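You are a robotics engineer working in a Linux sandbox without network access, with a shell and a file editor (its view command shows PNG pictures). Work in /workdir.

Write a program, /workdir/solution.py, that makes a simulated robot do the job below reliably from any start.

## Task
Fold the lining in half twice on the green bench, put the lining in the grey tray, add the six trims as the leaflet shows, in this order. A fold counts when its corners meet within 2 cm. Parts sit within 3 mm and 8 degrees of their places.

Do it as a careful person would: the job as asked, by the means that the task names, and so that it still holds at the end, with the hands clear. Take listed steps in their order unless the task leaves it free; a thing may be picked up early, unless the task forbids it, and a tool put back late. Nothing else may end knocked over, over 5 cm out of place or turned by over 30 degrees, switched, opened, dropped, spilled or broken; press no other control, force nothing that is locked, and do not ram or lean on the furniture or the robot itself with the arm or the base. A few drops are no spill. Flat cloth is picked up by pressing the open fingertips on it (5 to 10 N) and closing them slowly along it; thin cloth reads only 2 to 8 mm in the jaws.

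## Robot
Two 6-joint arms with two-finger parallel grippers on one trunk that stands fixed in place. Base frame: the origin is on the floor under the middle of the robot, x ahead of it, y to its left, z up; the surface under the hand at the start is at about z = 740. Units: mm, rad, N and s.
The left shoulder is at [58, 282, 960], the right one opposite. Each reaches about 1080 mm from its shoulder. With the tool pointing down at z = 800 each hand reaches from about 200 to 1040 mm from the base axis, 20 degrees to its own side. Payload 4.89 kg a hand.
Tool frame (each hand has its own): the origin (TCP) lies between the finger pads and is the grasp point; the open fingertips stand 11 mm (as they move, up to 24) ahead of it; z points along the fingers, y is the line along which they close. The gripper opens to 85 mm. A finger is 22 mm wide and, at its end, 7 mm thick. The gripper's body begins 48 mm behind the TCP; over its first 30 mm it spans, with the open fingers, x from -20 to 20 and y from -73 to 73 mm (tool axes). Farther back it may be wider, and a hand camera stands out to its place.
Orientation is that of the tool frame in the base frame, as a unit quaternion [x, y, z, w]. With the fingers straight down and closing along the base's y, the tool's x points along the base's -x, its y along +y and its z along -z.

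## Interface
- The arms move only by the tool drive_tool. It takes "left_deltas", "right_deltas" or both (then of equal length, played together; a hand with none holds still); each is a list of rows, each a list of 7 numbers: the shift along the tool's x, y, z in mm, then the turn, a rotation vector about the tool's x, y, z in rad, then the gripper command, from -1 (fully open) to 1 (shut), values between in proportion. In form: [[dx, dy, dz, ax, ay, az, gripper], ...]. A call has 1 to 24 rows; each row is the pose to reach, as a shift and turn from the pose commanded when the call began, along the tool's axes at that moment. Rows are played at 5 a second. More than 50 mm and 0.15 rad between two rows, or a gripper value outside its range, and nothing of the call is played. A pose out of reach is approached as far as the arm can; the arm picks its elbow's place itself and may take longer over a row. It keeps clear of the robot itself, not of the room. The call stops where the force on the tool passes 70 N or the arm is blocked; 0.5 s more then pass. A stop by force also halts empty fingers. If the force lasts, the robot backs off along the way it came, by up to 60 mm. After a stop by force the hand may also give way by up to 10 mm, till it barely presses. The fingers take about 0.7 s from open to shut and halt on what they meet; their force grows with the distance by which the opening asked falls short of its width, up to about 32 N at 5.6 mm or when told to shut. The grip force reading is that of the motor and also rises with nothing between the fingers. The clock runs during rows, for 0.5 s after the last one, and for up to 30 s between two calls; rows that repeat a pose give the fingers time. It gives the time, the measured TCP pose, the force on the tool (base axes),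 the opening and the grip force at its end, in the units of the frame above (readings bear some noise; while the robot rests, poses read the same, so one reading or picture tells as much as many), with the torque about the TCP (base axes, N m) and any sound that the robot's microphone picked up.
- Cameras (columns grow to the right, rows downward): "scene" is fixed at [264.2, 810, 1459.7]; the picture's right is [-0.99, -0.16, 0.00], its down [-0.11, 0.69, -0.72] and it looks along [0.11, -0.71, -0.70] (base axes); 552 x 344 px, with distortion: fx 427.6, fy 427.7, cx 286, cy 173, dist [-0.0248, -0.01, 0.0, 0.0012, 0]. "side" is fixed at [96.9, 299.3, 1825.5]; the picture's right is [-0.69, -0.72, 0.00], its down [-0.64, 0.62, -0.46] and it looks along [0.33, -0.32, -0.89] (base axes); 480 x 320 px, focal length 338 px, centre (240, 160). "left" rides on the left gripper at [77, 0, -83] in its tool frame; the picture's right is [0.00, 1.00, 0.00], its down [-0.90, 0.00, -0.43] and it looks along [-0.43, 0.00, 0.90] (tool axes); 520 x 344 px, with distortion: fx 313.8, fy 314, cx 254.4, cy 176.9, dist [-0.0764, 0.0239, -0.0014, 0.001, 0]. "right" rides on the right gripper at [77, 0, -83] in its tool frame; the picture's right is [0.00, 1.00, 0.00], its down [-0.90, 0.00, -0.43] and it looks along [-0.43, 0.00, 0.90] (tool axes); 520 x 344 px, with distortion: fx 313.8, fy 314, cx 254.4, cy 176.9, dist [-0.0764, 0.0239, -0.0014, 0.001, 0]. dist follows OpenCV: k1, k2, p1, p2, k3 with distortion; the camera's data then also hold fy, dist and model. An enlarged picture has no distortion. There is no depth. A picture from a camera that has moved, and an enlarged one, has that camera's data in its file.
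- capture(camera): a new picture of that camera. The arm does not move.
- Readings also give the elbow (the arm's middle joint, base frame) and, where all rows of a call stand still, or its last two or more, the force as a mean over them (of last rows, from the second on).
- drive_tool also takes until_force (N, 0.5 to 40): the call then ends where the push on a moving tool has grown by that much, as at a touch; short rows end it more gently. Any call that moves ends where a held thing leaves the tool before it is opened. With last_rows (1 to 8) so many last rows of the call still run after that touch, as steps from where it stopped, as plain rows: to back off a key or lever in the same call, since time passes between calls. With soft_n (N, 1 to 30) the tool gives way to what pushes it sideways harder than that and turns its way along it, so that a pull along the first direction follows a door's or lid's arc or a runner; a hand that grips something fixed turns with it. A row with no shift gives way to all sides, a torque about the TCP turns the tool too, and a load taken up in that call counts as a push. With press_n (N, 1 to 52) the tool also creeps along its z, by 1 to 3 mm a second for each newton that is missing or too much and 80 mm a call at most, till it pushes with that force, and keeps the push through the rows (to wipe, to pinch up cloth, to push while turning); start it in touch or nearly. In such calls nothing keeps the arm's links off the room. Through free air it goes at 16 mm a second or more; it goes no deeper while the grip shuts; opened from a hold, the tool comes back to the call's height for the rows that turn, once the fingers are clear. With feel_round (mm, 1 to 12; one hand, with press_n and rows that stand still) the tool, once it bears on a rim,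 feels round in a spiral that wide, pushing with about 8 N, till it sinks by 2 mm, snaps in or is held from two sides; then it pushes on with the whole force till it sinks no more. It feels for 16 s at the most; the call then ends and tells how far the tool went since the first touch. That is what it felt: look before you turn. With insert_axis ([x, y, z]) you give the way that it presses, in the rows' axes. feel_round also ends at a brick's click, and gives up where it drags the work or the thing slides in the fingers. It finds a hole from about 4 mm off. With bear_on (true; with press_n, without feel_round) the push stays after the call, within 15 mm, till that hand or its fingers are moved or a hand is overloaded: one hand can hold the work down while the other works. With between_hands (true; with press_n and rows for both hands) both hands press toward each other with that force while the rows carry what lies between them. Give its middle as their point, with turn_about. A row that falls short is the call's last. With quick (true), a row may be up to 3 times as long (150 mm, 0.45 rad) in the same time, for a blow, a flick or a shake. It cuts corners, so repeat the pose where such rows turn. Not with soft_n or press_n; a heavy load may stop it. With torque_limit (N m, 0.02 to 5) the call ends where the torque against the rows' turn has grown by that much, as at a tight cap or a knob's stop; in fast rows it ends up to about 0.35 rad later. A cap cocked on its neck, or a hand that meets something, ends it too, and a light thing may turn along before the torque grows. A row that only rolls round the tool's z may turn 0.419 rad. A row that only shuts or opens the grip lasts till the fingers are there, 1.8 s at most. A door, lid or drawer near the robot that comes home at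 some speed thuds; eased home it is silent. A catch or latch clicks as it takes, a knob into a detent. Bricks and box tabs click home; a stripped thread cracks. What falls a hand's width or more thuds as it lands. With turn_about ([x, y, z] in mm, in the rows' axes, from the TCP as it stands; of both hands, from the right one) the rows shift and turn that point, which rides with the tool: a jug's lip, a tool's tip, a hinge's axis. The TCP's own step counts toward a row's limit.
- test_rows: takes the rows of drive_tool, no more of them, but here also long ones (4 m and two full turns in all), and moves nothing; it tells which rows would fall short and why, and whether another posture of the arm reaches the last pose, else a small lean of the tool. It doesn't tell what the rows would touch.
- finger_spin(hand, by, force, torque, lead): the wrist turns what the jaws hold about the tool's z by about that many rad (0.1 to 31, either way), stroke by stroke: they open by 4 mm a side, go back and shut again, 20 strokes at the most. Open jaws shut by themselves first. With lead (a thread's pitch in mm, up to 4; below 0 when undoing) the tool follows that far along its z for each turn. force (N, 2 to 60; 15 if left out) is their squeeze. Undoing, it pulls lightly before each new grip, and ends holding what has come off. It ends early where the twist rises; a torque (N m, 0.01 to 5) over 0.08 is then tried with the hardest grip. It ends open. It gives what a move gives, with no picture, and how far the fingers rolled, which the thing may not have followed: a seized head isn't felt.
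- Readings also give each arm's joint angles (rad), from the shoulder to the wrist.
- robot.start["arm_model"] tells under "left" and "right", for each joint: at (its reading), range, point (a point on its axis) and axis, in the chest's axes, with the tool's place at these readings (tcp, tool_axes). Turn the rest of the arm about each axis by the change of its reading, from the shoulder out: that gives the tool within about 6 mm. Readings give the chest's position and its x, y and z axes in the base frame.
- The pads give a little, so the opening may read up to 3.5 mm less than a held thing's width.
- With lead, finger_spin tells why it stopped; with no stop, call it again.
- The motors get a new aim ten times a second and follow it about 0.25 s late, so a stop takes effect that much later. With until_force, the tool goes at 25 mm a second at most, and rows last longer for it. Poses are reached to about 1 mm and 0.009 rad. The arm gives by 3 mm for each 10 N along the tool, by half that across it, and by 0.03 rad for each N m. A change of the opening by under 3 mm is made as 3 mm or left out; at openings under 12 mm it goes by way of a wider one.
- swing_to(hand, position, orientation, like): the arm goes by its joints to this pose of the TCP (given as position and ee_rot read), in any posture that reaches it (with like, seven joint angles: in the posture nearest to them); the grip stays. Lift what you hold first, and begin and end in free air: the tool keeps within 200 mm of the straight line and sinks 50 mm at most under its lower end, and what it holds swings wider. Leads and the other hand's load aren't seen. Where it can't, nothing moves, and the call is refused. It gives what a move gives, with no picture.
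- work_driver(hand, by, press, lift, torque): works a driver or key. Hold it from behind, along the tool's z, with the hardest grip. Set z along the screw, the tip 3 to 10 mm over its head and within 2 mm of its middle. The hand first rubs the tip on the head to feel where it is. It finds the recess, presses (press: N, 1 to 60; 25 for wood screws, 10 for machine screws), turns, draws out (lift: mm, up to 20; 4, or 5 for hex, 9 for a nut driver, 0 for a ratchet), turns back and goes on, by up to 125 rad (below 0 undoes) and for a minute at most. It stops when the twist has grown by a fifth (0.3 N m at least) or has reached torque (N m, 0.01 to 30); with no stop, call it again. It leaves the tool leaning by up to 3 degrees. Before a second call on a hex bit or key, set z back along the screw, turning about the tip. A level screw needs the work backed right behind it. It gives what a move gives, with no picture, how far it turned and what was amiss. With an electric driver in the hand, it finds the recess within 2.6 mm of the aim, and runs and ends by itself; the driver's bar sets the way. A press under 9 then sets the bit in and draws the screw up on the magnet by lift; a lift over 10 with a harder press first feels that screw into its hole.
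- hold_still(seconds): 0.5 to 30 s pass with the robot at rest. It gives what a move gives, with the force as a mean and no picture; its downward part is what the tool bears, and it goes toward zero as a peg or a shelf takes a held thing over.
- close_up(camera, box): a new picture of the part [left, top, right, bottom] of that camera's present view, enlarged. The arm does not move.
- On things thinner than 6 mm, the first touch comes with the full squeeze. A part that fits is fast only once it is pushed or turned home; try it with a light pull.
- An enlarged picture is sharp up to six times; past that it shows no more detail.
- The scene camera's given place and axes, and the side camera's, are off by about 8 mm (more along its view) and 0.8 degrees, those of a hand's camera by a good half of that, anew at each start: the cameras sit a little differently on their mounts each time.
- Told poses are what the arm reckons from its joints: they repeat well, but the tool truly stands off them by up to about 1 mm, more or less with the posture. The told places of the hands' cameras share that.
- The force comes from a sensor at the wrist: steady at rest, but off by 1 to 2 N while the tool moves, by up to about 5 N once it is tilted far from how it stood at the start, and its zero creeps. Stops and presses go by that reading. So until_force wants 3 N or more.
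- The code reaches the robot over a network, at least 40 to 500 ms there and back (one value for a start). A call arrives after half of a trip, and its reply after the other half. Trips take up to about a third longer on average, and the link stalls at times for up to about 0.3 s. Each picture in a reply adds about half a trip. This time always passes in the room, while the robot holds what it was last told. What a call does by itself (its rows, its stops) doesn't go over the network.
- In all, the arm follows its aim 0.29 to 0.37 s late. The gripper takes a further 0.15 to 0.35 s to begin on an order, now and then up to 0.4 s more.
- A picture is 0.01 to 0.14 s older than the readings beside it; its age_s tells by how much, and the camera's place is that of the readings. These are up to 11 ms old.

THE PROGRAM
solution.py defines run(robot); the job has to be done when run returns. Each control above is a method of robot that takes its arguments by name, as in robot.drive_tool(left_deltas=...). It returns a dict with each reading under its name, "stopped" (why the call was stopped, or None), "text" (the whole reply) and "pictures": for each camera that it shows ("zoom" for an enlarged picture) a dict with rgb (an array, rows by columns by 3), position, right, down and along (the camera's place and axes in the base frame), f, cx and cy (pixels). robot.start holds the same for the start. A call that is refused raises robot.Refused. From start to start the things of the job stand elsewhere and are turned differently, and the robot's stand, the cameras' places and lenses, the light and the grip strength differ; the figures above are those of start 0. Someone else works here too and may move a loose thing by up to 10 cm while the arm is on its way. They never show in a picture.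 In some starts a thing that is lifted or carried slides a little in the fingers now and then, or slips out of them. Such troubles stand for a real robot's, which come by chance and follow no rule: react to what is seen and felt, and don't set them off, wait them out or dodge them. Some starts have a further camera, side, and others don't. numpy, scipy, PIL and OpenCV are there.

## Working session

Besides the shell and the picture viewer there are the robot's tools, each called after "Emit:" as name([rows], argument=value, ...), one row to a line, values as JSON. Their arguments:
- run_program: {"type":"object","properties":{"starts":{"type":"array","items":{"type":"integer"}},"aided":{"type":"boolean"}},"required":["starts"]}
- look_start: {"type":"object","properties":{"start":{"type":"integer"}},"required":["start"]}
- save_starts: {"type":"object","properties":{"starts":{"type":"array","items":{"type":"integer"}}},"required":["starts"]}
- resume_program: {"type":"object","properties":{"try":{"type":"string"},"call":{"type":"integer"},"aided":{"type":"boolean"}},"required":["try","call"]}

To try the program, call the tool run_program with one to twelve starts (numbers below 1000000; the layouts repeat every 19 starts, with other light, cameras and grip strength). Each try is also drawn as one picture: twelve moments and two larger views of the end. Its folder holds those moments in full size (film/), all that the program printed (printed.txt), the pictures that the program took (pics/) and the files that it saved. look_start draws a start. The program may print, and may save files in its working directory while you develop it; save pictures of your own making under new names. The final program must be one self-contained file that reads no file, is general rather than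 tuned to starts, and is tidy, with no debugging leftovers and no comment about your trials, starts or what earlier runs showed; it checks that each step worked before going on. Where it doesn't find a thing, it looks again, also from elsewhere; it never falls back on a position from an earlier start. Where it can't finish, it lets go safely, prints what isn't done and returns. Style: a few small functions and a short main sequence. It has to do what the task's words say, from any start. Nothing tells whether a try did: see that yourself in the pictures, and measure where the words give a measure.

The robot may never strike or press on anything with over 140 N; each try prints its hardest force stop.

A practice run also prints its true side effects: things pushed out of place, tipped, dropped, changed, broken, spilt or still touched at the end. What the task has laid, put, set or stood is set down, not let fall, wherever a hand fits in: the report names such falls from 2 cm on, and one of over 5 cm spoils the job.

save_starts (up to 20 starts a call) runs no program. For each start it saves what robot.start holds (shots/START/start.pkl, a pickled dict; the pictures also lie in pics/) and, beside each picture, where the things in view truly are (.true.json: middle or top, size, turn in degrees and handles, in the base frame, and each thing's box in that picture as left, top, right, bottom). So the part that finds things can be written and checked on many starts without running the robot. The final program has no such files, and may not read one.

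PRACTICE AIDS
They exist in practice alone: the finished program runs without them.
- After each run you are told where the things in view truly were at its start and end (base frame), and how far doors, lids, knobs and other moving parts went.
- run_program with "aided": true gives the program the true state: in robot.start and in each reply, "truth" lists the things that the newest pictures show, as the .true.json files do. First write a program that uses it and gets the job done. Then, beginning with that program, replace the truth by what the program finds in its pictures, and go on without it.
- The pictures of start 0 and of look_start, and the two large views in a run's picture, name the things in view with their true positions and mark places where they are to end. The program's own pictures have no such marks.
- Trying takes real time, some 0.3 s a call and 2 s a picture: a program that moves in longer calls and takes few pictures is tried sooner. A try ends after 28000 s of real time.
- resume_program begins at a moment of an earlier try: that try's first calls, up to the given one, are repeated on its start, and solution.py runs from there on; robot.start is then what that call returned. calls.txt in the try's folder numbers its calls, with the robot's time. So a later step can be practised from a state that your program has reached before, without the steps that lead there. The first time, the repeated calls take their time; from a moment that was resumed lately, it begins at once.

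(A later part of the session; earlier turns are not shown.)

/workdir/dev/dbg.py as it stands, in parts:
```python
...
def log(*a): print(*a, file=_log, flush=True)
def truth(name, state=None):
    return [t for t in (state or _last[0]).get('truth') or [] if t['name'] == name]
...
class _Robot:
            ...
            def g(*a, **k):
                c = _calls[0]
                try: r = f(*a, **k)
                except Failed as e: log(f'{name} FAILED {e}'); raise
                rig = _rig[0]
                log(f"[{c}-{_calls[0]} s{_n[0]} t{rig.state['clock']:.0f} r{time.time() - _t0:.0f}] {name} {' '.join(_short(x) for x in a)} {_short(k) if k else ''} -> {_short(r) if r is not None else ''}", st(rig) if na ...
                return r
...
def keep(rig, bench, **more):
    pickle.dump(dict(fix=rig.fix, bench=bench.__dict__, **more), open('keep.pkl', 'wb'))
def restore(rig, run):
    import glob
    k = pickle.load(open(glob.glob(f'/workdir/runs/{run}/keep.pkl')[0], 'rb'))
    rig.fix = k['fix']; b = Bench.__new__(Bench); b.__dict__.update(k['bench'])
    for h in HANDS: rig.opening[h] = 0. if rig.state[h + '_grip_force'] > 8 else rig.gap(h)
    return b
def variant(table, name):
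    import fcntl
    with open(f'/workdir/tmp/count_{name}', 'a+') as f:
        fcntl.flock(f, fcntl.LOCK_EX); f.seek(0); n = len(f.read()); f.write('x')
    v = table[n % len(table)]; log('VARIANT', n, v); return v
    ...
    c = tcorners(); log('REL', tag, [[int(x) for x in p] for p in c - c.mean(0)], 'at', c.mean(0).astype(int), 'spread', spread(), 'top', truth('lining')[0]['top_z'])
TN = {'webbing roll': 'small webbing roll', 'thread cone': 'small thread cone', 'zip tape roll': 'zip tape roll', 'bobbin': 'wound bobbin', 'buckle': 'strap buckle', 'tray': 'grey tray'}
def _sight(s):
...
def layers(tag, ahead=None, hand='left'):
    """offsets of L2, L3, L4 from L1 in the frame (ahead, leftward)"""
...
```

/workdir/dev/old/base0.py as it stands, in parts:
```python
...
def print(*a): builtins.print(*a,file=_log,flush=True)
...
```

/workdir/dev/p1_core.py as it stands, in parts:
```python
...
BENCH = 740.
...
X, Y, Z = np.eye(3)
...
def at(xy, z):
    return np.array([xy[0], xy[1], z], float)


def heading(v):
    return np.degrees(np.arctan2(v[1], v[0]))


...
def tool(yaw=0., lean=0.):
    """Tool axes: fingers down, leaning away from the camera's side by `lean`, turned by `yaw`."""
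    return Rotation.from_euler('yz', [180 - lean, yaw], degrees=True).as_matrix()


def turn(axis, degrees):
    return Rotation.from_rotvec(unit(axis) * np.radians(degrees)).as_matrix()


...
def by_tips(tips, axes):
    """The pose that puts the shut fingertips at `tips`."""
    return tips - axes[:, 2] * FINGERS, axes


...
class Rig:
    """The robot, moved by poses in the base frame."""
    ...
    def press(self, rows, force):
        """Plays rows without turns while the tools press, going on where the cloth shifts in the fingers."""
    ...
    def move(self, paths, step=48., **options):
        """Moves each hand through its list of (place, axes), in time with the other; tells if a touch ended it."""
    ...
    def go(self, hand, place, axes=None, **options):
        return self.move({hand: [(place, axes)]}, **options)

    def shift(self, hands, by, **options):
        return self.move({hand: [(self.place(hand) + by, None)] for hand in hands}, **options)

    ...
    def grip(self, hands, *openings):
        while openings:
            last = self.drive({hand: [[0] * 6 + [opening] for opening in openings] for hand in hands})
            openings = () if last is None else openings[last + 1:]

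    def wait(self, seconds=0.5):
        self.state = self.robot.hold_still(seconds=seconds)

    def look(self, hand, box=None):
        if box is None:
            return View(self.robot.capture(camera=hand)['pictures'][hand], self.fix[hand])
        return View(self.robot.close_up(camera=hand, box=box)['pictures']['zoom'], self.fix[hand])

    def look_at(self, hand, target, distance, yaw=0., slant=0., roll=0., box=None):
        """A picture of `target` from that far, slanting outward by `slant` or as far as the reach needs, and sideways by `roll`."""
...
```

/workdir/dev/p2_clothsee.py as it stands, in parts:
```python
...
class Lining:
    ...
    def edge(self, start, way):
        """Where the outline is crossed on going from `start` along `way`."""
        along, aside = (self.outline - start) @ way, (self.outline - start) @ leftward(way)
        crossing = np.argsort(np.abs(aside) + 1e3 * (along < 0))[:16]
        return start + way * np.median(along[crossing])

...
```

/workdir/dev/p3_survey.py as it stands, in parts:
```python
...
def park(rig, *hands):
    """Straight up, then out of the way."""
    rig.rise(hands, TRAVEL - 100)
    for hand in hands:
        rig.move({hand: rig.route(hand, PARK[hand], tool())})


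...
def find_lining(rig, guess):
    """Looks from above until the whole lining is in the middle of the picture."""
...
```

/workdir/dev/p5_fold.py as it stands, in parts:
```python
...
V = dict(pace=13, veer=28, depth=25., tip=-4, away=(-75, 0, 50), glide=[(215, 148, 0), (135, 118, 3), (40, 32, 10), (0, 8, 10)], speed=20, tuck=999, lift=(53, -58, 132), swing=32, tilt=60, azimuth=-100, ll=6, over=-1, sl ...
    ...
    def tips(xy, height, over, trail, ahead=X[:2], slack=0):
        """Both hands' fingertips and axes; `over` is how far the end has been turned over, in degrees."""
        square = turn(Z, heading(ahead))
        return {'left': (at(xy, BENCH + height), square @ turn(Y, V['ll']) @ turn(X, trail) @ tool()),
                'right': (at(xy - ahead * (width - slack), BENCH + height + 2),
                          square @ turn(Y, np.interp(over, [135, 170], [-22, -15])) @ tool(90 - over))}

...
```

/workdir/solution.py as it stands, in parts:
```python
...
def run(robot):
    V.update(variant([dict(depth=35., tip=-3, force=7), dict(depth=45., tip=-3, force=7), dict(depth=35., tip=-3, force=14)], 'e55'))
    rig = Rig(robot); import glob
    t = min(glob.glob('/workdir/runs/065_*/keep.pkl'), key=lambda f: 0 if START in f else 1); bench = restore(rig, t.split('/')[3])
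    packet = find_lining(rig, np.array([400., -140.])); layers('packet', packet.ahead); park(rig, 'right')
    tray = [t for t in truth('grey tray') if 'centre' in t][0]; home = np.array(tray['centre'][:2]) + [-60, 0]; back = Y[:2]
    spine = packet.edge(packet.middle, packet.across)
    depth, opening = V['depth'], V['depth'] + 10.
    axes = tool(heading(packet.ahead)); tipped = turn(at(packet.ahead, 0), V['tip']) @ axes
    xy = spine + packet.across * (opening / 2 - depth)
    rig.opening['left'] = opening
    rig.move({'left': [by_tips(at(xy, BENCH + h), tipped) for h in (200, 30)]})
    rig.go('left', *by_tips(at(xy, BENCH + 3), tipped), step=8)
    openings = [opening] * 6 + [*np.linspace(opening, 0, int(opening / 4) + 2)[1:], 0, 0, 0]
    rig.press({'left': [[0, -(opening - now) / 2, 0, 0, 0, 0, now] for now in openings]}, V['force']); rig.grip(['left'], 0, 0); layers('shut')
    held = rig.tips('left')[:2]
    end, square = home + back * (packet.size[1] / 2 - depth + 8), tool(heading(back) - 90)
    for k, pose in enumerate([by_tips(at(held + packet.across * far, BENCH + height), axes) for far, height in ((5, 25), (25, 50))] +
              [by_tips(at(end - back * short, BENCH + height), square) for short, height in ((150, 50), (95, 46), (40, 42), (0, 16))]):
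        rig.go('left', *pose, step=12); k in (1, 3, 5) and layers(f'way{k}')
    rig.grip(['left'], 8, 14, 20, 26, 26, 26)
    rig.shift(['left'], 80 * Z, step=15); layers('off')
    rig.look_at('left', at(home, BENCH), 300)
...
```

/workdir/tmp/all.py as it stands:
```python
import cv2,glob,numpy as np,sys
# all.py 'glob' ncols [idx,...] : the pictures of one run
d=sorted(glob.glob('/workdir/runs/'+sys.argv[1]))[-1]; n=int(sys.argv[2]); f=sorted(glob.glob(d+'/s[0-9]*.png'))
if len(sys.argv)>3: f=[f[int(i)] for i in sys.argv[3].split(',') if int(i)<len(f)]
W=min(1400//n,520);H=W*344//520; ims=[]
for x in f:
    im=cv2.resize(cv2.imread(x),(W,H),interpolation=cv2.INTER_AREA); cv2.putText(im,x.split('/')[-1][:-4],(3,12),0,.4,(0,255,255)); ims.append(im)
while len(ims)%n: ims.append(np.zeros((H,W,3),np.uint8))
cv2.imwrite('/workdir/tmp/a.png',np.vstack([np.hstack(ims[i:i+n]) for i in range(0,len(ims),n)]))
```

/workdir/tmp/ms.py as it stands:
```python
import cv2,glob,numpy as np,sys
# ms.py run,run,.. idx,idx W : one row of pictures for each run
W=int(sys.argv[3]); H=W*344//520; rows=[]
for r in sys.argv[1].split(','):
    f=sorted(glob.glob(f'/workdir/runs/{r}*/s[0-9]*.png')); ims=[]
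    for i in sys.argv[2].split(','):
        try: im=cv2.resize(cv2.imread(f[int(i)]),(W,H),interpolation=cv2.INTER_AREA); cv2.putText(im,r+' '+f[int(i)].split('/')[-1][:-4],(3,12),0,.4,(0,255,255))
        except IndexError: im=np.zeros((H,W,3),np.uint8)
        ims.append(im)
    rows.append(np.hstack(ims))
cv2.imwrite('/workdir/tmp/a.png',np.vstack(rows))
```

View /workdir/tmp/a.png

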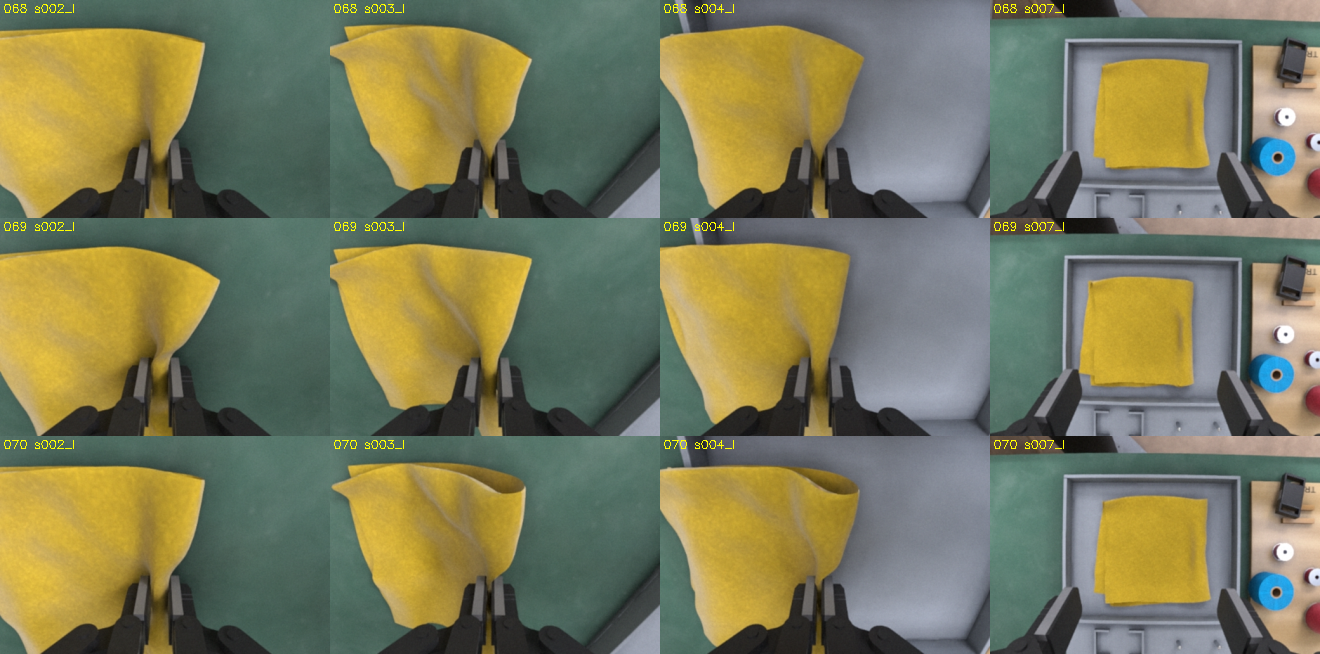

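```bash
cd /workdir && rm -f tmp/count_e55 && cat > dev/e55.py <<'EOF'
def run(robot):
    V.update(variant([dict(depth=32., tip=-3, force=7, off=0, way=[(150, 170), (115, 160), (100, 125), (60, 75), (25, 40), (0, 16)], high=170, step=15),
                      dict(depth=32., tip=-3, force=7, off=35, way=[(150, 50), (95, 46), (40, 42), (0, 16)], high=50, step=12),
                      dict(depth=32., tip=-3, force=7, off=0, way=[(150, 40), (0, 36), (0, 16)], high=40, step=40),
                      ], 'e55'))
    rig = Rig(robot); import glob
    t = min(glob.glob('/workdir/runs/065_*/keep.pkl'), key=lambda f: 0 if START in f else 1); bench = restore(rig, t.split('/')[3])
    packet = find_lining(rig, np.array([400., -140.])); layers('packet', packet.ahead); park(rig, 'right')
    tray = [t for t in truth('grey tray') if 'centre' in t][0]; home = np.array(tray['centre'][:2]) + [-60, 0]; back = Y[:2]
    spine = packet.edge(packet.middle + V['off'] * packet.ahead, packet.across)
    depth, opening = V['depth'], V['depth'] + 10.
    axes = tool(heading(packet.ahead)); tipped = turn(at(packet.ahead, 0), V['tip']) @ axes
    xy = spine + packet.across * (opening / 2 - depth)
    rig.opening['left'] = opening
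    rig.move({'left': [by_tips(at(xy, BENCH + h), tipped) for h in (200, 30)]})
    rig.go('left', *by_tips(at(xy, BENCH + 3), tipped), step=8)
    openings = [opening] * 6 + [*np.linspace(opening, 0, int(opening / 4) + 2)[1:], 0, 0, 0]
    rig.press({'left': [[0, -(opening - now) / 2, 0, 0, 0, 0, now] for now in openings]}, V['force']); rig.grip(['left'], 0, 0); layers('shut')
    held = rig.tips('left')[:2]
    end, square = home + back * (packet.size[1] / 2 - depth + 8) + [V['off'], 0], tool(heading(back) - 90)
    rig.move({'left': [by_tips(at(held + packet.across * far, BENCH + height), axes) for far, height in ((5, 25), (25, V['high']))]}, step=12); layers('up')
    way = [by_tips(at(end - back * short, BENCH + height), square) for short, height in V['way']]
    rig.move({'left': way[:1]}, step=15); rig.wait(1.); layers('before')
    rig.move({'left': way[1:]}, step=V['step']); layers('down')
    rig.grip(['left'], 8, 14, 20, 26, 26, 26)
    rig.shift(['left'], 80 * Z, step=15); layers('off')
    rig.look_at('left', at(home, BENCH), 300)
START = '503'
EOF
dev/mk e55
```

```text
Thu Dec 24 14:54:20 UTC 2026
checked 1495 lines DUPLICATES set()
```

Emit:
resume_program(try="065_start503", call=176, aided=true)

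```text
start 503: the program ran to its end; ended at 362 s after 22 calls; force stops 0; side effects: none; picture: runs/071_start503/film.png
truly, at the start (base frame, mm): lining middle [388.0, -389.0, 755.0], its own corners [[360.0, -418.0, 741.0], [299.0, -371.0, 745.0], [355.0, -286.0, 741.0], [481.0, -476.0, 741.0]], 32% lying open; green bench top [620.0, 175.0, 740.0], turned 90.0 degrees; grey tray top [360.0, 220.0, 746.0], turned -90.0 degrees; small webbing roll middle [570.0, 451.0, 761.0], turned 163.0 degrees; small thread cone middle [461.0, 476.0, 788.0], turned -113.0 degrees; zip tape roll middle [417.0, 391.0, 764.0], turned -4.0 degrees; wound bobbin middle [399.0, 465.0, 755.0], turned 105.0 degrees; wound bobbin middle [362.0, 415.0, 755.0], turned -90.0 degrees; strap buckle middle [279.0, 424.0, 759.0], turned 163.0 degrees; tray leaflet middle [690.0, 40.0, 873.0], turned -90.0 degrees; grey tray middle [420.0, 220.0, 774.0], turned -90.0 degrees; trims board middle [415.0, 440.0, 747.0], turned -90.0 degrees
truly, at the end (base frame, mm): lining middle [346.0, 186.0, 759.0], its own corners [[407.0, 196.0, 753.0], [399.0, 132.0, 755.0], [309.0, 57.0, 748.0], [353.0, 66.0, 760.0]], 25% lying open; green bench top [620.0, 175.0, 740.0], turned 90.0 degrees; grey tray top [360.0, 220.0, 746.0], turned -90.0 degrees; small webbing roll middle [570.0, 451.0, 761.0], turned 163.0 degrees; small thread cone middle [461.0, 476.0, 788.0], turned -113.0 degrees; zip tape roll middle [417.0, 391.0, 764.0], turned -4.0 degrees; wound bobbin middle [399.0, 465.0, 755.0], turned 105.0 degrees; wound bobbin middle [362.0, 415.0, 755.0], turned -90.0 degrees; strap buckle middle [279.0, 424.0, 759.0], turned 163.0 degrees; grey tray middle [420.0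, 220.0, 774.0], turned -90.0 degrees; trims board middle [415.0, 440.0, 747.0], turned -90.0 degrees; tray leaflet middle [690.0, 40.0, 873.0], turned -90.0 degrees
```

Emit:
resume_program(try="065_start503", call=176, aided=true)

```text
start 503: the program ran to its end; ended at 359 s after 22 calls; force stops 0; side effects: none; picture: runs/072_start503/film.png
truly, at the start (base frame, mm): lining middle [388.0, -389.0, 755.0], its own corners [[360.0, -418.0, 741.0], [299.0, -371.0, 745.0], [355.0, -286.0, 741.0], [481.0, -476.0, 741.0]], 32% lying open; green bench top [620.0, 175.0, 740.0], turned 90.0 degrees; grey tray top [360.0, 220.0, 746.0], turned -90.0 degrees; small webbing roll middle [570.0, 451.0, 761.0], turned 163.0 degrees; small thread cone middle [461.0, 476.0, 788.0], turned -113.0 degrees; zip tape roll middle [417.0, 391.0, 764.0], turned -4.0 degrees; wound bobbin middle [399.0, 465.0, 755.0], turned 105.0 degrees; wound bobbin middle [362.0, 415.0, 755.0], turned -90.0 degrees; strap buckle middle [279.0, 424.0, 759.0], turned 163.0 degrees; tray leaflet middle [690.0, 40.0, 873.0], turned -90.0 degrees; grey tray middle [420.0, 220.0, 774.0], turned -90.0 degrees; trims board middle [415.0, 440.0, 747.0], turned -90.0 degrees
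truly, at the end (base frame, mm): lining middle [362.0, 212.0, 750.0], its own corners [[435.0, 140.0, 747.0], [420.0, 139.0, 754.0], [411.0, 111.0, 747.0], [437.0, 143.0, 748.0]], 27% lying open; green bench top [620.0, 175.0, 740.0], turned 90.0 degrees; grey tray top [360.0, 220.0, 746.0], turned -90.0 degrees; small webbing roll middle [570.0, 451.0, 761.0], turned 163.0 degrees; small thread cone middle [461.0, 476.0, 788.0], turned -113.0 degrees; zip tape roll middle [417.0, 391.0, 764.0], turned -4.0 degrees; wound bobbin middle [399.0, 465.0, 755.0], turned 105.0 degrees; wound bobbin middle [362.0, 415.0, 755.0], turned -90.0 degrees; strap buckle middle [279.0, 424.0, 759.0], turned 163.0 degrees; grey tray middle [420.0, 220.0, 774.0], turned -90.0 degrees; trims board middle [415.0, 440.0, 747.0], turned -90.0 degrees; tray leaflet middle [690.0, 40.0, 873.0], turned -90.0 degrees
```

Emit:
resume_program(try="065_start503", call=176, aided=true)

```text
start 503: the program ran to its end; ended at 358 s after 22 calls; force stops 0; side effects: none; picture: runs/073_start503/film.png
truly, at the start (base frame, mm): lining middle [388.0, -389.0, 755.0], its own corners [[360.0, -418.0, 741.0], [299.0, -371.0, 745.0], [355.0, -286.0, 741.0], [481.0, -476.0, 741.0]], 32% lying open; green bench top [620.0, 175.0, 740.0], turned 90.0 degrees; grey tray top [360.0, 220.0, 746.0], turned -90.0 degrees; small webbing roll middle [570.0, 451.0, 761.0], turned 163.0 degrees; small thread cone middle [461.0, 476.0, 788.0], turned -113.0 degrees; zip tape roll middle [417.0, 391.0, 764.0], turned -4.0 degrees; wound bobbin middle [399.0, 465.0, 755.0], turned 105.0 degrees; wound bobbin middle [362.0, 415.0, 755.0], turned -90.0 degrees; strap buckle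 middle [279.0, 424.0, 759.0], turned 163.0 degrees; tray leaflet middle [690.0, 40.0, 873.0], turned -90.0 degrees; grey tray middle [420.0, 220.0, 774.0], turned -90.0 degrees; trims board middle [415.0, 440.0, 747.0], turned -90.0 degrees
truly, at the end (base frame, mm): lining middle [357.0, 221.0, 749.0], its own corners [[429.0, 147.0, 747.0], [432.0, 153.0, 752.0], [413.0, 131.0, 748.0], [431.0, 146.0, 748.0]], 27% lying open; green bench top [620.0, 175.0, 740.0], turned 90.0 degrees; grey tray top [360.0, 220.0, 746.0], turned -90.0 degrees; small webbing roll middle [570.0, 451.0, 761.0], turned 163.0 degrees; small thread cone middle [461.0, 476.0, 788.0], turned -113.0 degrees; zip tape roll middle [417.0, 391.0, 764.0], turned -4.0 degrees; wound bobbin middle [399.0, 465.0, 755.0], turned 105.0 degrees; wound bobbin middle [362.0, 415.0, 755.0], turned -90.0 degrees; strap buckle middle [279.0, 424.0, 759.0], turned 163.0 degrees; grey tray middle [420.0, 220.0, 774.0], turned -90.0 degrees; trims board middle [415.0, 440.0, 747.0], turned -90.0 degrees; tray leaflet middle [690.0, 40.0, 873.0], turned -90.0 degrees
```

```bash
cd /workdir; cat runs/0{71,72,73}_*/log.txt | grep -v packet | cut -c1-200; python3 tmp/ms.py 071,072,073 2,3,4,6 330
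```

```text
VARIANT 0 {'depth': 32.0, 'tip': -3, 'force': 7, 'off': 0, 'way': [(150, 170), (115, 160), (100, 125), (60, 75), (25, 40), (0, 16)], 'high': 170, 'step': 15}
LAY shut (3,0) (-6,-4) (-1,-1) = 10 z [1 2 6 8] L1 [  70 -130] g 2.0 F [-1.2  2.3  7.5]
LAY up (-5,-41) (-52,-86) (-38,-59) = 102 z [18  1  1 22] L1 [46 19] g 2.0 F [-0.5  0.4 -0.4]
LAY before (-41,-105) (-92,-128) (-23,-68) = 157 z [18  2  1 27] L1 [32 19] g 2.0 F [-0.3  0.1 -0.4]
LAY down (-53,-131) (-98,-138) (-9,-61) = 169 z [12 21  7 18] L1 [ 46 -81] g 2.0 F [-0.7 -0.5  0. ]
LAY off (-53,-130) (-97,-140) (-8,-64) = 170 z [13 20  8 15] L1 [ 45 -81] g 25.6 F [-0.5  0.1 -0.4]
VARIANT 1 {'depth': 32.0, 'tip': -3, 'force': 7, 'off': 35, 'way': [(150, 50), (95, 46), (40, 42), (0, 16)], 'high': 50, 'step': 12}
LAY shut (4,1) (-5,-3) (3,4) = 11 z [1 2 4 8] L1 [  29 -130] g 1.6 F [-1.1  2.   7.2]
LAY up (3,3) (-7,-7) (6,9) = 22 z [ 1  2  3 12] L1 [  29 -121] g 1.6 F [-0.6 -0.3 -0.6]
LAY before (3,3) (-8,-10) (0,8) = 24 z [ 1  2  4 18] L1 [  38 -120] g 1.6 F [-0.2 -0.2 -0.3]
LAY down (2,3) (-23,-29) (-18,5) = 40 z [ 8  8  7 13] L1 [  39 -136] g 1.6 F [-0.4 -0.1  0.4]
LAY off (2,3) (-24,-29) (-15,-1) = 41 z [ 7  8  7 14] L1 [  39 -137] g 26.0 F [-0.3  0.3 -0.6]
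VARIANT 2 {'depth': 32.0, 'tip': -3, 'force': 7, 'off': 0, 'way': [(150, 40), (0, 36), (0, 16)], 'high': 40, 'step': 40}
LAY shut (4,1) (-4,-2) (2,0) = 7 z [1 2 2 3] L1 [  73 -121] g 3.6 F [-1.6  2.3  7.1]
LAY up (4,2) (-7,2) (0,3) = 10 z [1 2 3 4] L1 [  73 -114] g 2.4 F [-0.3 -0.3  0. ]
LAY before (4,1) (-5,3) (2,5) = 9 z [1 2 3 7] L1 [  67 -122] g 2.4 F [-0.7 -0.3 -0.1]
LAY down (2,0) (-16,-15) (3,7) = 29 z [ 7  8  8 12] L1 [  69 -130] g 2.4 F [-0.1  0.1  0.4]
LAY off (2,-1) (-16,-16) (3,6) = 29 z [ 7  8  8 12] L1 [  68 -130] g 26.4 F [-0.6  0.  -0.4]
```

View /workdir/tmp/a.png

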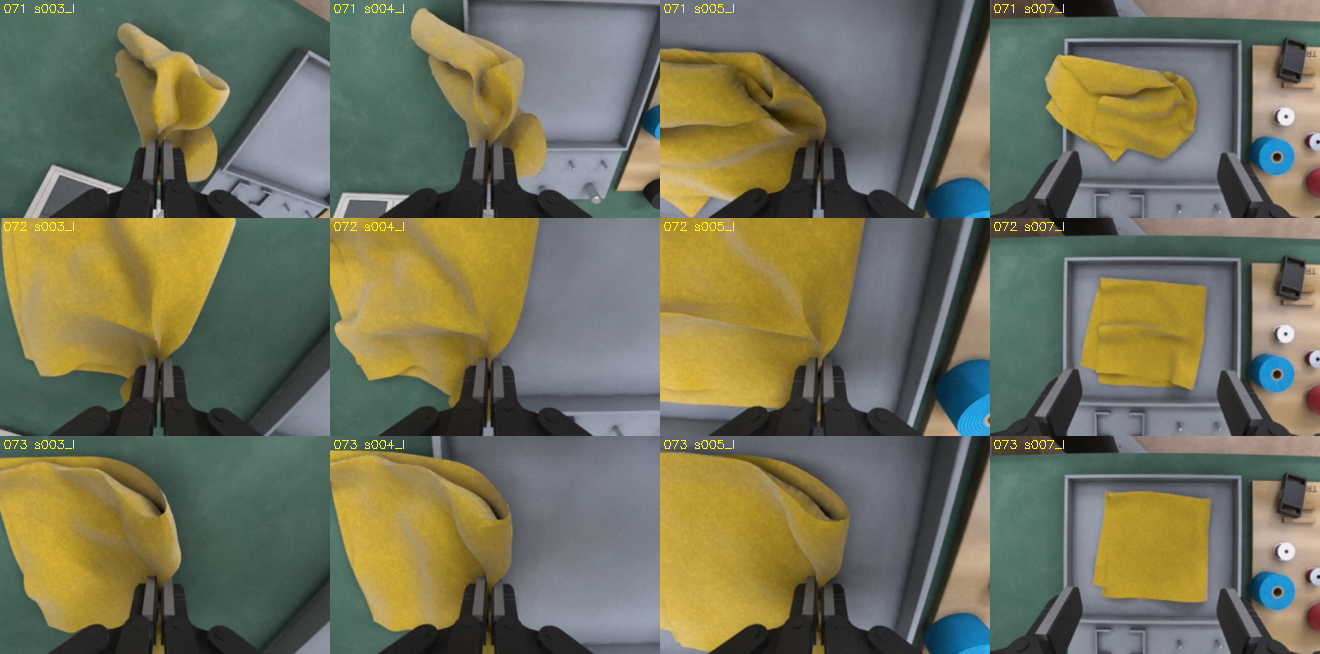

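```bash
cd /workdir && for d in runs/06[2-5]_*; do python3 - $d <<'EOF'
import sys,re,ast,numpy as np,glob
L=open(sys.argv[1]+'/log.txt').read().split('\n')
try:
    i=[k for k,l in enumerate(L) if l.startswith('RESULT packet')][-1]
    j=[k for k,l in enumerate(L) if l.startswith('RESULT tray')][-1]
except IndexError: sys.exit()
arr=lambda l: np.array(ast.literal_eval(re.search(r'(\[\[.*?\]\])',l).group(1)),float)
c=arr(L[i]); t=arr(L[j]); b=int(np.argmin(c[:,2])); n=sorted([(b+1)%4,(b+3)%4],key=lambda q:c[q,2]); o=[b,n[0],(b+2)%4,n[1]]
rot=np.radians(float(re.search(r'rot (-?\d+)',L[i-1]).group(1))); R=np.array([[np.cos(rot),-np.sin(rot)],[np.sin(rot),np.cos(rot)]])
d0=(c[o,:2]-c[b,:2])@R; d1=t[o,:2]-t[b,:2]
print(sys.argv[1][5:], [re.search(r' g([\d.]+)',l).group(1) for l in L[i:j] if 'pressed' in l or 'spine' in l], 'before',*[tuple(int(x) for x in p) for p in d0[2:]], 'change',*[tuple(int(x) for x in p) for p in (d1-d0)[1:]], [l[20:90] for l in L[i:j] if '!call' in l])
EOF
done; tail -c 600 runs/065_start505/printed.txt; ls runs/065_start505/pics | tail -5
```

```text
064_start475 ['4.5'] before (2, -35) (4, -37) change (-1, -3) (-1, -2) (-1, 0) []
064_start477 ['4.4'] before (0, -16) (10, -2) change (-1, -3) (-9, -7) (-29, 6) []
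064_start478 ['4.8'] before (-11, -2) (-14, 2) change (1, 1) (0, 0) (0, -3) []
064_start479 ['5.6'] before (-2, -16) (5, -6) change (0, 0) (-3, 7) (-4, 9) []
064_start480 ['3.8'] before (8, -4) (2, -5) change (1, 1) (1, 2) (0, 3) []
064_start482 ['12.3'] before (-7, -10) (3, -1) change (0, -1) (1, 2) (-1, 10) []
064_start485 ['4.0'] before (4, -9) (7, -10) change (-1, 2) (2, 4) (0, 4) []
065_start494 ['6.0'] before (-10, -21) (-1, -12) change (0, 3) (3, 11) (2, 12) []
065_start495 ['4.0'] before (-7, -21) (0, -14) change (0, 1) (-8, -7) (2, 12) []
065_start496 ['11.6'] before (-7, -10) (0, 4) change (0, 0) (-2, 0) (2, 8) []
065_start498 ['3.6'] before (-12, -25) (0, -7) change (0, -1) (-15, -1) (-9, 1) []
065_start499 ['4.8'] before (-14, -24) (-5, -20) change (0, 1) (-5, 6) (-5, 14) []
065_start502 ['6.3'] before (-5, -9) (4, 7) change (2, 5) (3, 9) (2, 10) []
065_start503 ['2.4'] before (-2, -5) (4, -2) change (0, 0) (-17, -25) (-6, -1) []
065_start505 ['10.8'] before (-8, -8) (2, 7) change (-1, 0) (0, 3) (2, 10) []
187_right.png
191_right.json
191_right.png
206_left.json
206_left.png
```

```bash
cd /workdir && rm -f tmp/count_e55 && python3 - <<'EOF'
s=open('dev/e55.py').read()
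i=s.index("variant(["); j=s.index("], 'e55')")
s=s[:i]+"variant([dict(depth=35., tip=-3, force=7, off=0, way=[(150, 50), (130, 49), (115, 48), (100, 47), (88, 46), (76, 45), (55, 44), (30, 40), (0, 16)], high=50, step=12)"+s[j:]
s=s.replace("""    rig.move({'left': way[:1]}, step=15); rig.wait(1.); layers('before')
    rig.move({'left': way[1:]}, step=V['step']); layers('down')
""","""    rig.look_at('right', at(home + [40, -125], BENCH + 15), 260, yaw=110, slant=50)
    for k, pose in enumerate(way):
        rig.move({'left': [pose]}, step=V['step']); rig.look('right', [130, 70, 390, 242]); layers(f'way{k}', X[:2])
""")
open('dev/e55.py','w').write(s)
EOF
dev/mk e55
```

```text
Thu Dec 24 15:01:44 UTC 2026
checked 1493 lines DUPLICATES set()
```

Emit:
resume_program(try="065_start503", call=176, aided=true)

```text
start 503: the program crashed; ended at 346 s after 13 calls; force stops 0; side effects: lining is still touched; picture: runs/074_start503/film.png
truly, at the start (base frame, mm): lining middle [388.0, -389.0, 755.0], its own corners [[360.0, -418.0, 741.0], [299.0, -371.0, 745.0], [355.0, -286.0, 741.0], [481.0, -476.0, 741.0]], 32% lying open; green bench top [620.0, 175.0, 740.0], turned 90.0 degrees; grey tray top [360.0, 220.0, 746.0], turned -90.0 degrees; small webbing roll middle [570.0, 451.0, 761.0], turned 163.0 degrees; small thread cone middle [461.0, 476.0, 788.0], turned -113.0 degrees; zip tape roll middle [417.0, 391.0, 764.0], turned -4.0 degrees; wound bobbin middle [399.0, 465.0, 755.0], turned 105.0 degrees; wound bobbin middle [362.0, 415.0, 755.0], turned -90.0 degrees; strap buckle middle [279.0, 424.0, 759.0], turned 163.0 degrees; tray leaflet middle [690.0, 40.0, 873.0], turned -90.0 degrees; grey tray middle [420.0, 220.0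, 774.0], turned -90.0 degrees; trims board middle [415.0, 440.0, 747.0], turned -90.0 degrees
truly, at the end (base frame, mm): lining middle [395.0, -99.0, 755.0], its own corners [[488.0, -130.0, 741.0], [489.0, -125.0, 746.0], [484.0, -129.0, 743.0], [491.0, -127.0, 742.0]], 22% lying open; green bench top [620.0, 175.0, 740.0], turned 90.0 degrees; grey tray top [360.0, 220.0, 746.0], turned -90.0 degrees; small webbing roll middle [570.0, 451.0, 761.0], turned 163.0 degrees; small thread cone middle [461.0, 476.0, 788.0], turned -113.0 degrees; zip tape roll middle [417.0, 391.0, 764.0], turned -4.0 degrees; wound bobbin middle [399.0, 465.0, 755.0], turned 105.0 degrees; wound bobbin middle [362.0, 415.0, 755.0], turned -90.0 degrees; strap buckle middle [279.0, 424.0, 759.0], turned 163.0 degrees; grey tray middle [420.0, 220.0, 774.0], turned -90.0 degrees; tray leaflet middle [690.0, 40.0, 873.0], turned -90.0 degrees
Traceback (most recent call last):
  File "solution.py", line 1486, in run
    rig.look_at('right', at(home + [40, -125], BENCH + 15), 260, yaw=110, slant=50)
    ~~~~~~~~~~~^^^^^^^^^^^^^^^^^^^^^^^^^^^^^^^^^^^^^^^^^^^^^^^^^^^^^^^^^^^^^^^^^^^^
  File "solution.py", line 340, in look_at
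    self.move({hand: self.route(hand, place, axes)})
    ~~~~~~~~~^^^^^^^^^^^^^^^^^^^^^^^^^^^^^^^^^^^^^^^
  File "solution.py", line 289, in move
    return self.move({hand: track[rest:] for hand, track in poses.items()}, step, **options)
           ~~~~~~~~~^^^^^^^^^^^^^^^^^^^^^^^^^^^^^^^^^^^^^^^^^^^^^^^^^^^^^^^^^^^^^^^^^^^^^^^^
  File "solution.py", line 284, in move
    last = self.drive(rows, **options)
  File "solution.py", line 245, in drive
    raise Failed('an arm could not get where it had to')
<run_path>.Failed: an arm could not get where it had to
```

```bash
cd /workdir; cat runs/074_*/log.txt | grep -v packet | cut -c1-200; python3 tmp/all.py '074_*' 3 4,5,6,7,8,9,10,11,12
```

```text
VARIANT 0 {'depth': 35.0, 'tip': -3, 'force': 7, 'off': 0, 'way': [(150, 50), (130, 49), (115, 48), (100, 47), (88, 46), (76, 45), (55, 44), (30, 40), (0, 16)], 'high': 50, 'step': 12}
LAY shut (4,1) (-3,-5) (4,-4) = 9 z [1 2 1 5] L1 [  77 -118] g 11.6 F [-1.5  2.4  7.3]
LAY up (4,2) (-3,3) (3,4) = 7 z [1 2 3 6] L1 [  75 -114] g 10.8 F [-0.3 -0.1 -0.3]
    !call 12 drive_tool [] stopped=None ['right hand out of reach, approached as far as the arm can: row 11 (row 11: the arm would meet the other arm; short by 4.0 mm and 0.017 rad)', 'right hand out 
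    !call 13 drive_tool [] stopped=None ['right hand out of reach, approached as far as the arm can: row 1 (row 1: the arm would meet the other arm; short by 20.0 mm and 0.07 rad)', 'right hand out ofTraceback (most recent call last):
  File "/workdir/tmp/all.py", line 9, in <module>
    cv2.imwrite('/workdir/tmp/a.png',np.vstack([np.hstack(ims[i:i+n]) for i in range(0,len(ims),n)]))
                                     ~~~~~~~~~^^^^^^^^^^^^^^^^^^^^^^^^^^^^^^^^^^^^^^^^^^^^^^^^^^^^^^
    return _nx.concatenate(arrs, 0, dtype=dtype, casting=casting)
           ~~~~~~~~~~~~~~~^^^^^^^^^^^^^^^^^^^^^^^^^^^^^^^^^^^^^^^
ValueError: need at least one array to concatenate
```

View /workdir/tmp/a.png

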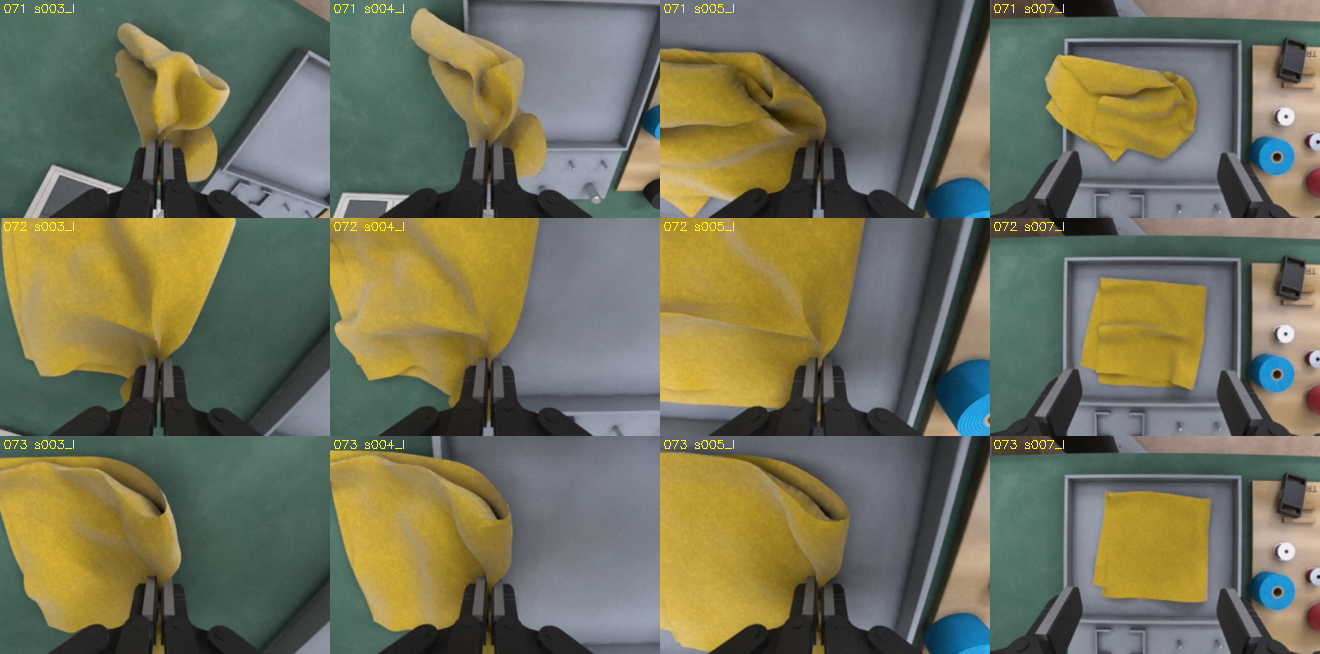

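```bash
cd /workdir && python3 - <<'EOF'
s=open('dev/e55.py').read()
s=s.replace("""    rig.look_at('right', at(home + [40, -125], BENCH + 15), 260, yaw=110, slant=50)
""","""    rig.move({'left': way[:1]}, step=12); rig.look_at('right', at(home + [40, -125], BENCH + 15), 380, yaw=115, slant=58)
""").replace("[130, 70, 390, 242]","[165, 105, 345, 225]")
open('dev/e55.py','w').write(s)
EOF
dev/mk e55
```

```text
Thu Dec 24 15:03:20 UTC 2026
checked 1493 lines DUPLICATES set()
```

Emit:
resume_program(try="065_start503", call=176, aided=true)

```text
start 503: the program ran to its end; ended at 375 s after 39 calls; force stops 0; side effects: none; picture: runs/075_start503/film.png
truly, at the start (base frame, mm): lining middle [388.0, -389.0, 755.0], its own corners [[360.0, -418.0, 741.0], [299.0, -371.0, 745.0], [355.0, -286.0, 741.0], [481.0, -476.0, 741.0]], 32% lying open; green bench top [620.0, 175.0, 740.0], turned 90.0 degrees; grey tray top [360.0, 220.0, 746.0], turned -90.0 degrees; small webbing roll middle [570.0, 451.0, 761.0], turned 163.0 degrees; small thread cone middle [461.0, 476.0, 788.0], turned -113.0 degrees; zip tape roll middle [417.0, 391.0, 764.0], turned -4.0 degrees; wound bobbin middle [399.0, 465.0, 755.0], turned 105.0 degrees; wound bobbin middle [362.0, 415.0, 755.0], turned -90.0 degrees; strap buckle middle [279.0, 424.0, 759.0], turned 163.0 degrees; tray leaflet middle [690.0, 40.0, 873.0], turned -90.0 degrees; grey tray middle [420.0, 220.0, 774.0], turned -90.0 degrees; trims board middle [415.0, 440.0, 747.0], turned -90.0 degrees
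truly, at the end (base frame, mm): lining middle [356.0, 221.0, 749.0], its own corners [[424.0, 144.0, 747.0], [423.0, 144.0, 752.0], [407.0, 127.0, 747.0], [427.0, 145.0, 748.0]], 26% lying open; green bench top [620.0, 175.0, 740.0], turned 90.0 degrees; grey tray top [360.0, 220.0, 746.0], turned -90.0 degrees; small webbing roll middle [570.0, 451.0, 761.0], turned 163.0 degrees; small thread cone middle [461.0, 476.0, 788.0], turned -113.0 degrees; zip tape roll middle [417.0, 391.0, 764.0], turned -4.0 degrees; wound bobbin middle [399.0, 465.0, 755.0], turned 105.0 degrees; wound bobbin middle [362.0, 415.0, 755.0], turned -90.0 degrees; strap buckle middle [279.0, 424.0, 759.0], turned 163.0 degrees; grey tray middle [420.0, 220.0, 774.0], turned -90.0 degrees; tray leaflet middle [690.0, 40.0, 873.0], turned -90.0 degrees; trims board middle [415.0, 440.0, 747.0], turned -90.0 degrees
```

```bash
cd /workdir; cat runs/075_*/log.txt | grep -v packet | cut -c1-200; python3 tmp/all.py '075_*' 3 4,5,6,7,8,9,10,11,12
```

```text
VARIANT 0 {'depth': 35.0, 'tip': -3, 'force': 7, 'off': 0, 'way': [(150, 50), (130, 49), (115, 48), (100, 47), (88, 46), (76, 45), (55, 44), (30, 40), (0, 16)], 'high': 50, 'step': 12}
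LAY shut (4,2) (-2,-5) (4,-3) = 8 z [1 2 1 5] L1 [  77 -118] g 10.8 F [-1.4  2.   7.4]
LAY up (4,2) (-4,1) (1,3) = 8 z [1 2 3 6] L1 [  73 -110] g 7.2 F [-0.2 -0.4 -0.4]
LAY way0 (4,1) (-4,1) (2,2) = 8 z [1 2 3 6] L1 [  73 -113] g 7.2 F [-0.5 -0.1 -0.3]
LAY way1 (4,2) (-6,-7) (0,-6) = 13 z [1 1 1 6] L1 [  71 -113] g 7.2 F [-0.7 -0.2  0. ]
LAY way2 (4,2) (-10,-15) (0,-8) = 22 z [1 1 1 6] L1 [  72 -111] g 7.2 F [-0.6 -0.4 -0.2]
LAY way3 (4,1) (-13,-18) (0,-6) = 25 z [ 2  5  1 14] L1 [  72 -111] g 7.2 F [-0.6 -0.3  0. ]
LAY way4 (4,1) (-13,-10) (1,-3) = 27 z [13 18  1 23] L1 [  74 -114] g 7.2 F [-0.7 -0.2 -0.3]
LAY way5 (4,1) (-14,-15) (-2,-1) = 27 z [32 31 44 40] L1 [ 73 -99] g 7.2 F [-0.6  0.   0. ]
LAY way6 (4,2) (-15,-6) (-2,5) = 35 z [ 7  8 37 27] L1 [  72 -118] g 7.2 F [-0.5 -0.1 -0.2]
LAY way7 (3,2) (-16,-18) (-2,2) = 27 z [ 7  8  7 14] L1 [  72 -120] g 7.2 F [-0.7  0.1  0.3]
LAY way8 (4,2) (-17,-17) (-1,1) = 28 z [ 7  8  7 13] L1 [  63 -130] g 7.2 F [-0.2 -0.6  3.4]
LAY off (3,1) (-17,-17) (-1,0) = 26 z [ 7  8  7 12] L1 [  64 -130] g 26.4 F [-0.2  0.5 -0.5]
```

View /workdir/tmp/a.png

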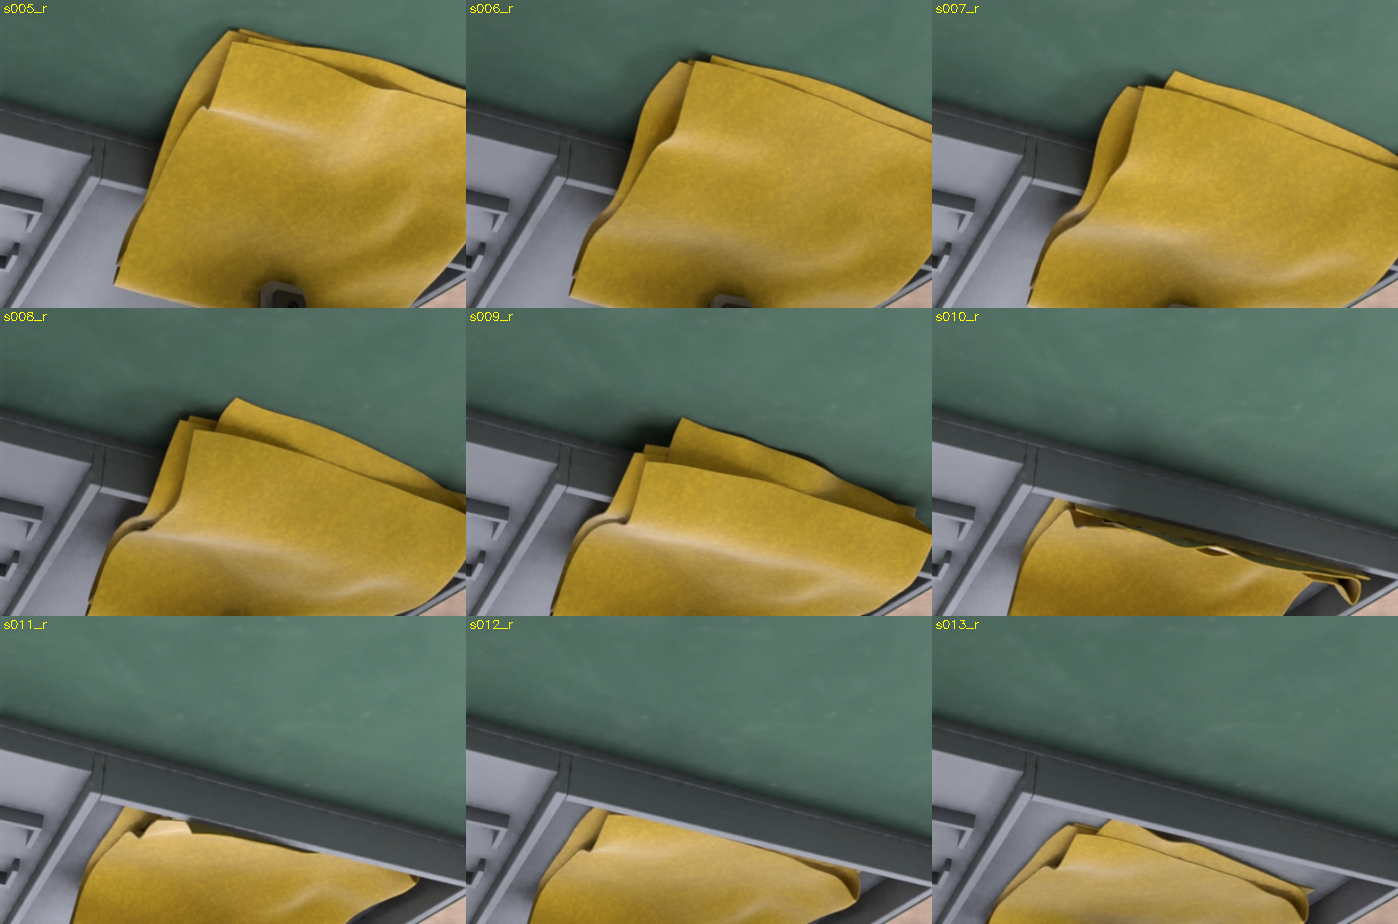

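```bash
cd /workdir && cat > tmp/sk.py <<'EOF'
import re,glob,sys,numpy as np,ast
def arr(l,pre=''): return np.array(ast.literal_eval(re.search(pre+r'(\[\[.*?\]\])',l).group(1)),float)
for run in sys.argv[1:]:
  for f in sorted(glob.glob(f'runs/{run}_*/log.txt')):
    L=open(f).read().split('\n')
    try:
        c=arr([l for l in L if l.startswith('RESULT flat')][0]); s=arr([l for l in L if l.startswith('RESULT strip')][0])
    except IndexError: continue
    first=arr([l for l in L if 'TRUE' in l][0],'TRUE ')
    e=c[1]-c[0]+c[2]-c[3]; g=c[3]-c[0]+c[2]-c[1]
    hand=np.sign(e[0]*g[1]-e[1]*g[0]); d=np.linalg.norm(c[0]-c[2])-np.linalg.norm(c[1]-c[3])
    k=np.argsort(-s[:,1]); far=c[:,0]>c[:,0].mean()
    ang=np.degrees(np.arctan2(*( (s[k[0]]+s[k[1]]-s[k[2]]-s[k[3]])[1::-1])))-90
    def off(p):
        t=p[np.argmax(c[p,0])]; b=p[np.argmin(c[p,0])]; return tuple(int(x) for x in (s[t]-s[b])[:2])
    sides=[int(np.linalg.norm(c[i]-c[i-1])) for i in range(4)]
    print(f[5:-8].replace('_start',':'),'face',int(hand),'e01 %4d'%np.degrees(np.arctan2(e[1],e[0])),'diag %4d'%d,'minside',min(sides),'crease along', '01' if abs(k[0]-k[1])==3 or {k[0],k[1]}=={1,2} else '12','L',off(k[:2]),'R',off(k[2:]))
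EOF
python3 tmp/sk.py 061 062 063 064 065
```

```text
061:457 face -1 e01   46 diag -100 minside 249 crease along 12 L (4, 1) R (5, -1)
061:458 face -1 e01  115 diag  -75 minside 189 crease along 01 L (36, -10) R (5, -11)
061:461 face -1 e01   49 diag  -57 minside 240 crease along 12 L (2, 13) R (38, 12)
061:464 face -1 e01  116 diag  -44 minside 256 crease along 01 L (6, 4) R (2, 1)
061:466 face -1 e01   94 diag  -98 minside 240 crease along 01 L (6, 5) R (4, 3)
064:475 face -1 e01   81 diag  -10 minside 289 crease along 01 L (3, 4) R (4, 3)
064:476 face -1 e01  126 diag  -29 minside 286 crease along 01 L (6, 4) R (4, 0)
064:477 face -1 e01  129 diag   15 minside 301 crease along 01 L (4, 8) R (8, 8)
064:478 face -1 e01   38 diag    4 minside 309 crease along 12 L (15, -6) R (5, -7)
064:479 face -1 e01  118 diag  -97 minside 246 crease along 01 L (3, 4) R (3, 0)
064:480 face -1 e01   46 diag  -10 minside 292 crease along 12 L (10, -3) R (3, -8)
064:481 face -1 e01   84 diag   -3 minside 309 crease along 01 L (5, 0) R (5, -3)
064:482 face -1 e01   80 diag    6 minside 309 crease along 01 L (5, 4) R (3, 5)
064:483 face -1 e01  125 diag   58 minside 280 crease along 01 L (39, -8) R (2, -6)
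064:484 face -1 e01  128 diag    7 minside 308 crease along 01 L (40, 39) R (9, 6)
064:485 face -1 e01   43 diag -123 minside 198 crease along 12 L (8, -4) R (7, -9)
065:494 face -1 e01  109 diag  -38 minside 264 crease along 01 L (4, 4) R (2, -2)
065:495 face -1 e01  104 diag  -47 minside 256 crease along 01 L (3, 3) R (6, 2)
065:496 face -1 e01  113 diag    6 minside 304 crease along 01 L (8, 6) R (4, 2)
065:497 face -1 e01  104 diag    2 minside 303 crease along 01 L (3, 4) R (5, 5)
065:498 face -1 e01  108 diag    8 minside 301 crease along 01 L (8, 7) R (7, 0)
065:499 face -1 e01   99 diag  -28 minside 280 crease along 01 L (3, 1) R (1, -2)
065:500 face -1 e01  109 diag    2 minside 302 crease along 01 L (6, 4) R (8, 1)
065:501 face -1 e01  104 diag   10 minside 304 crease along 01 L (6, 7) R (3, 0)
065:502 face -1 e01  115 diag    4 minside 305 crease along 01 L (4, 3) R (-1, -2)
065:503 face -1 e01  121 diag -111 minside 261 crease along 01 L (4, 2) R (4, 0)
065:504 face -1 e01   55 diag  -75 minside 255 crease along 12 L (8, -5) R (4, -8)
065:505 face -1 e01  117 diag   10 minside 307 crease along 01 L (5, 3) R (1, 5)
```

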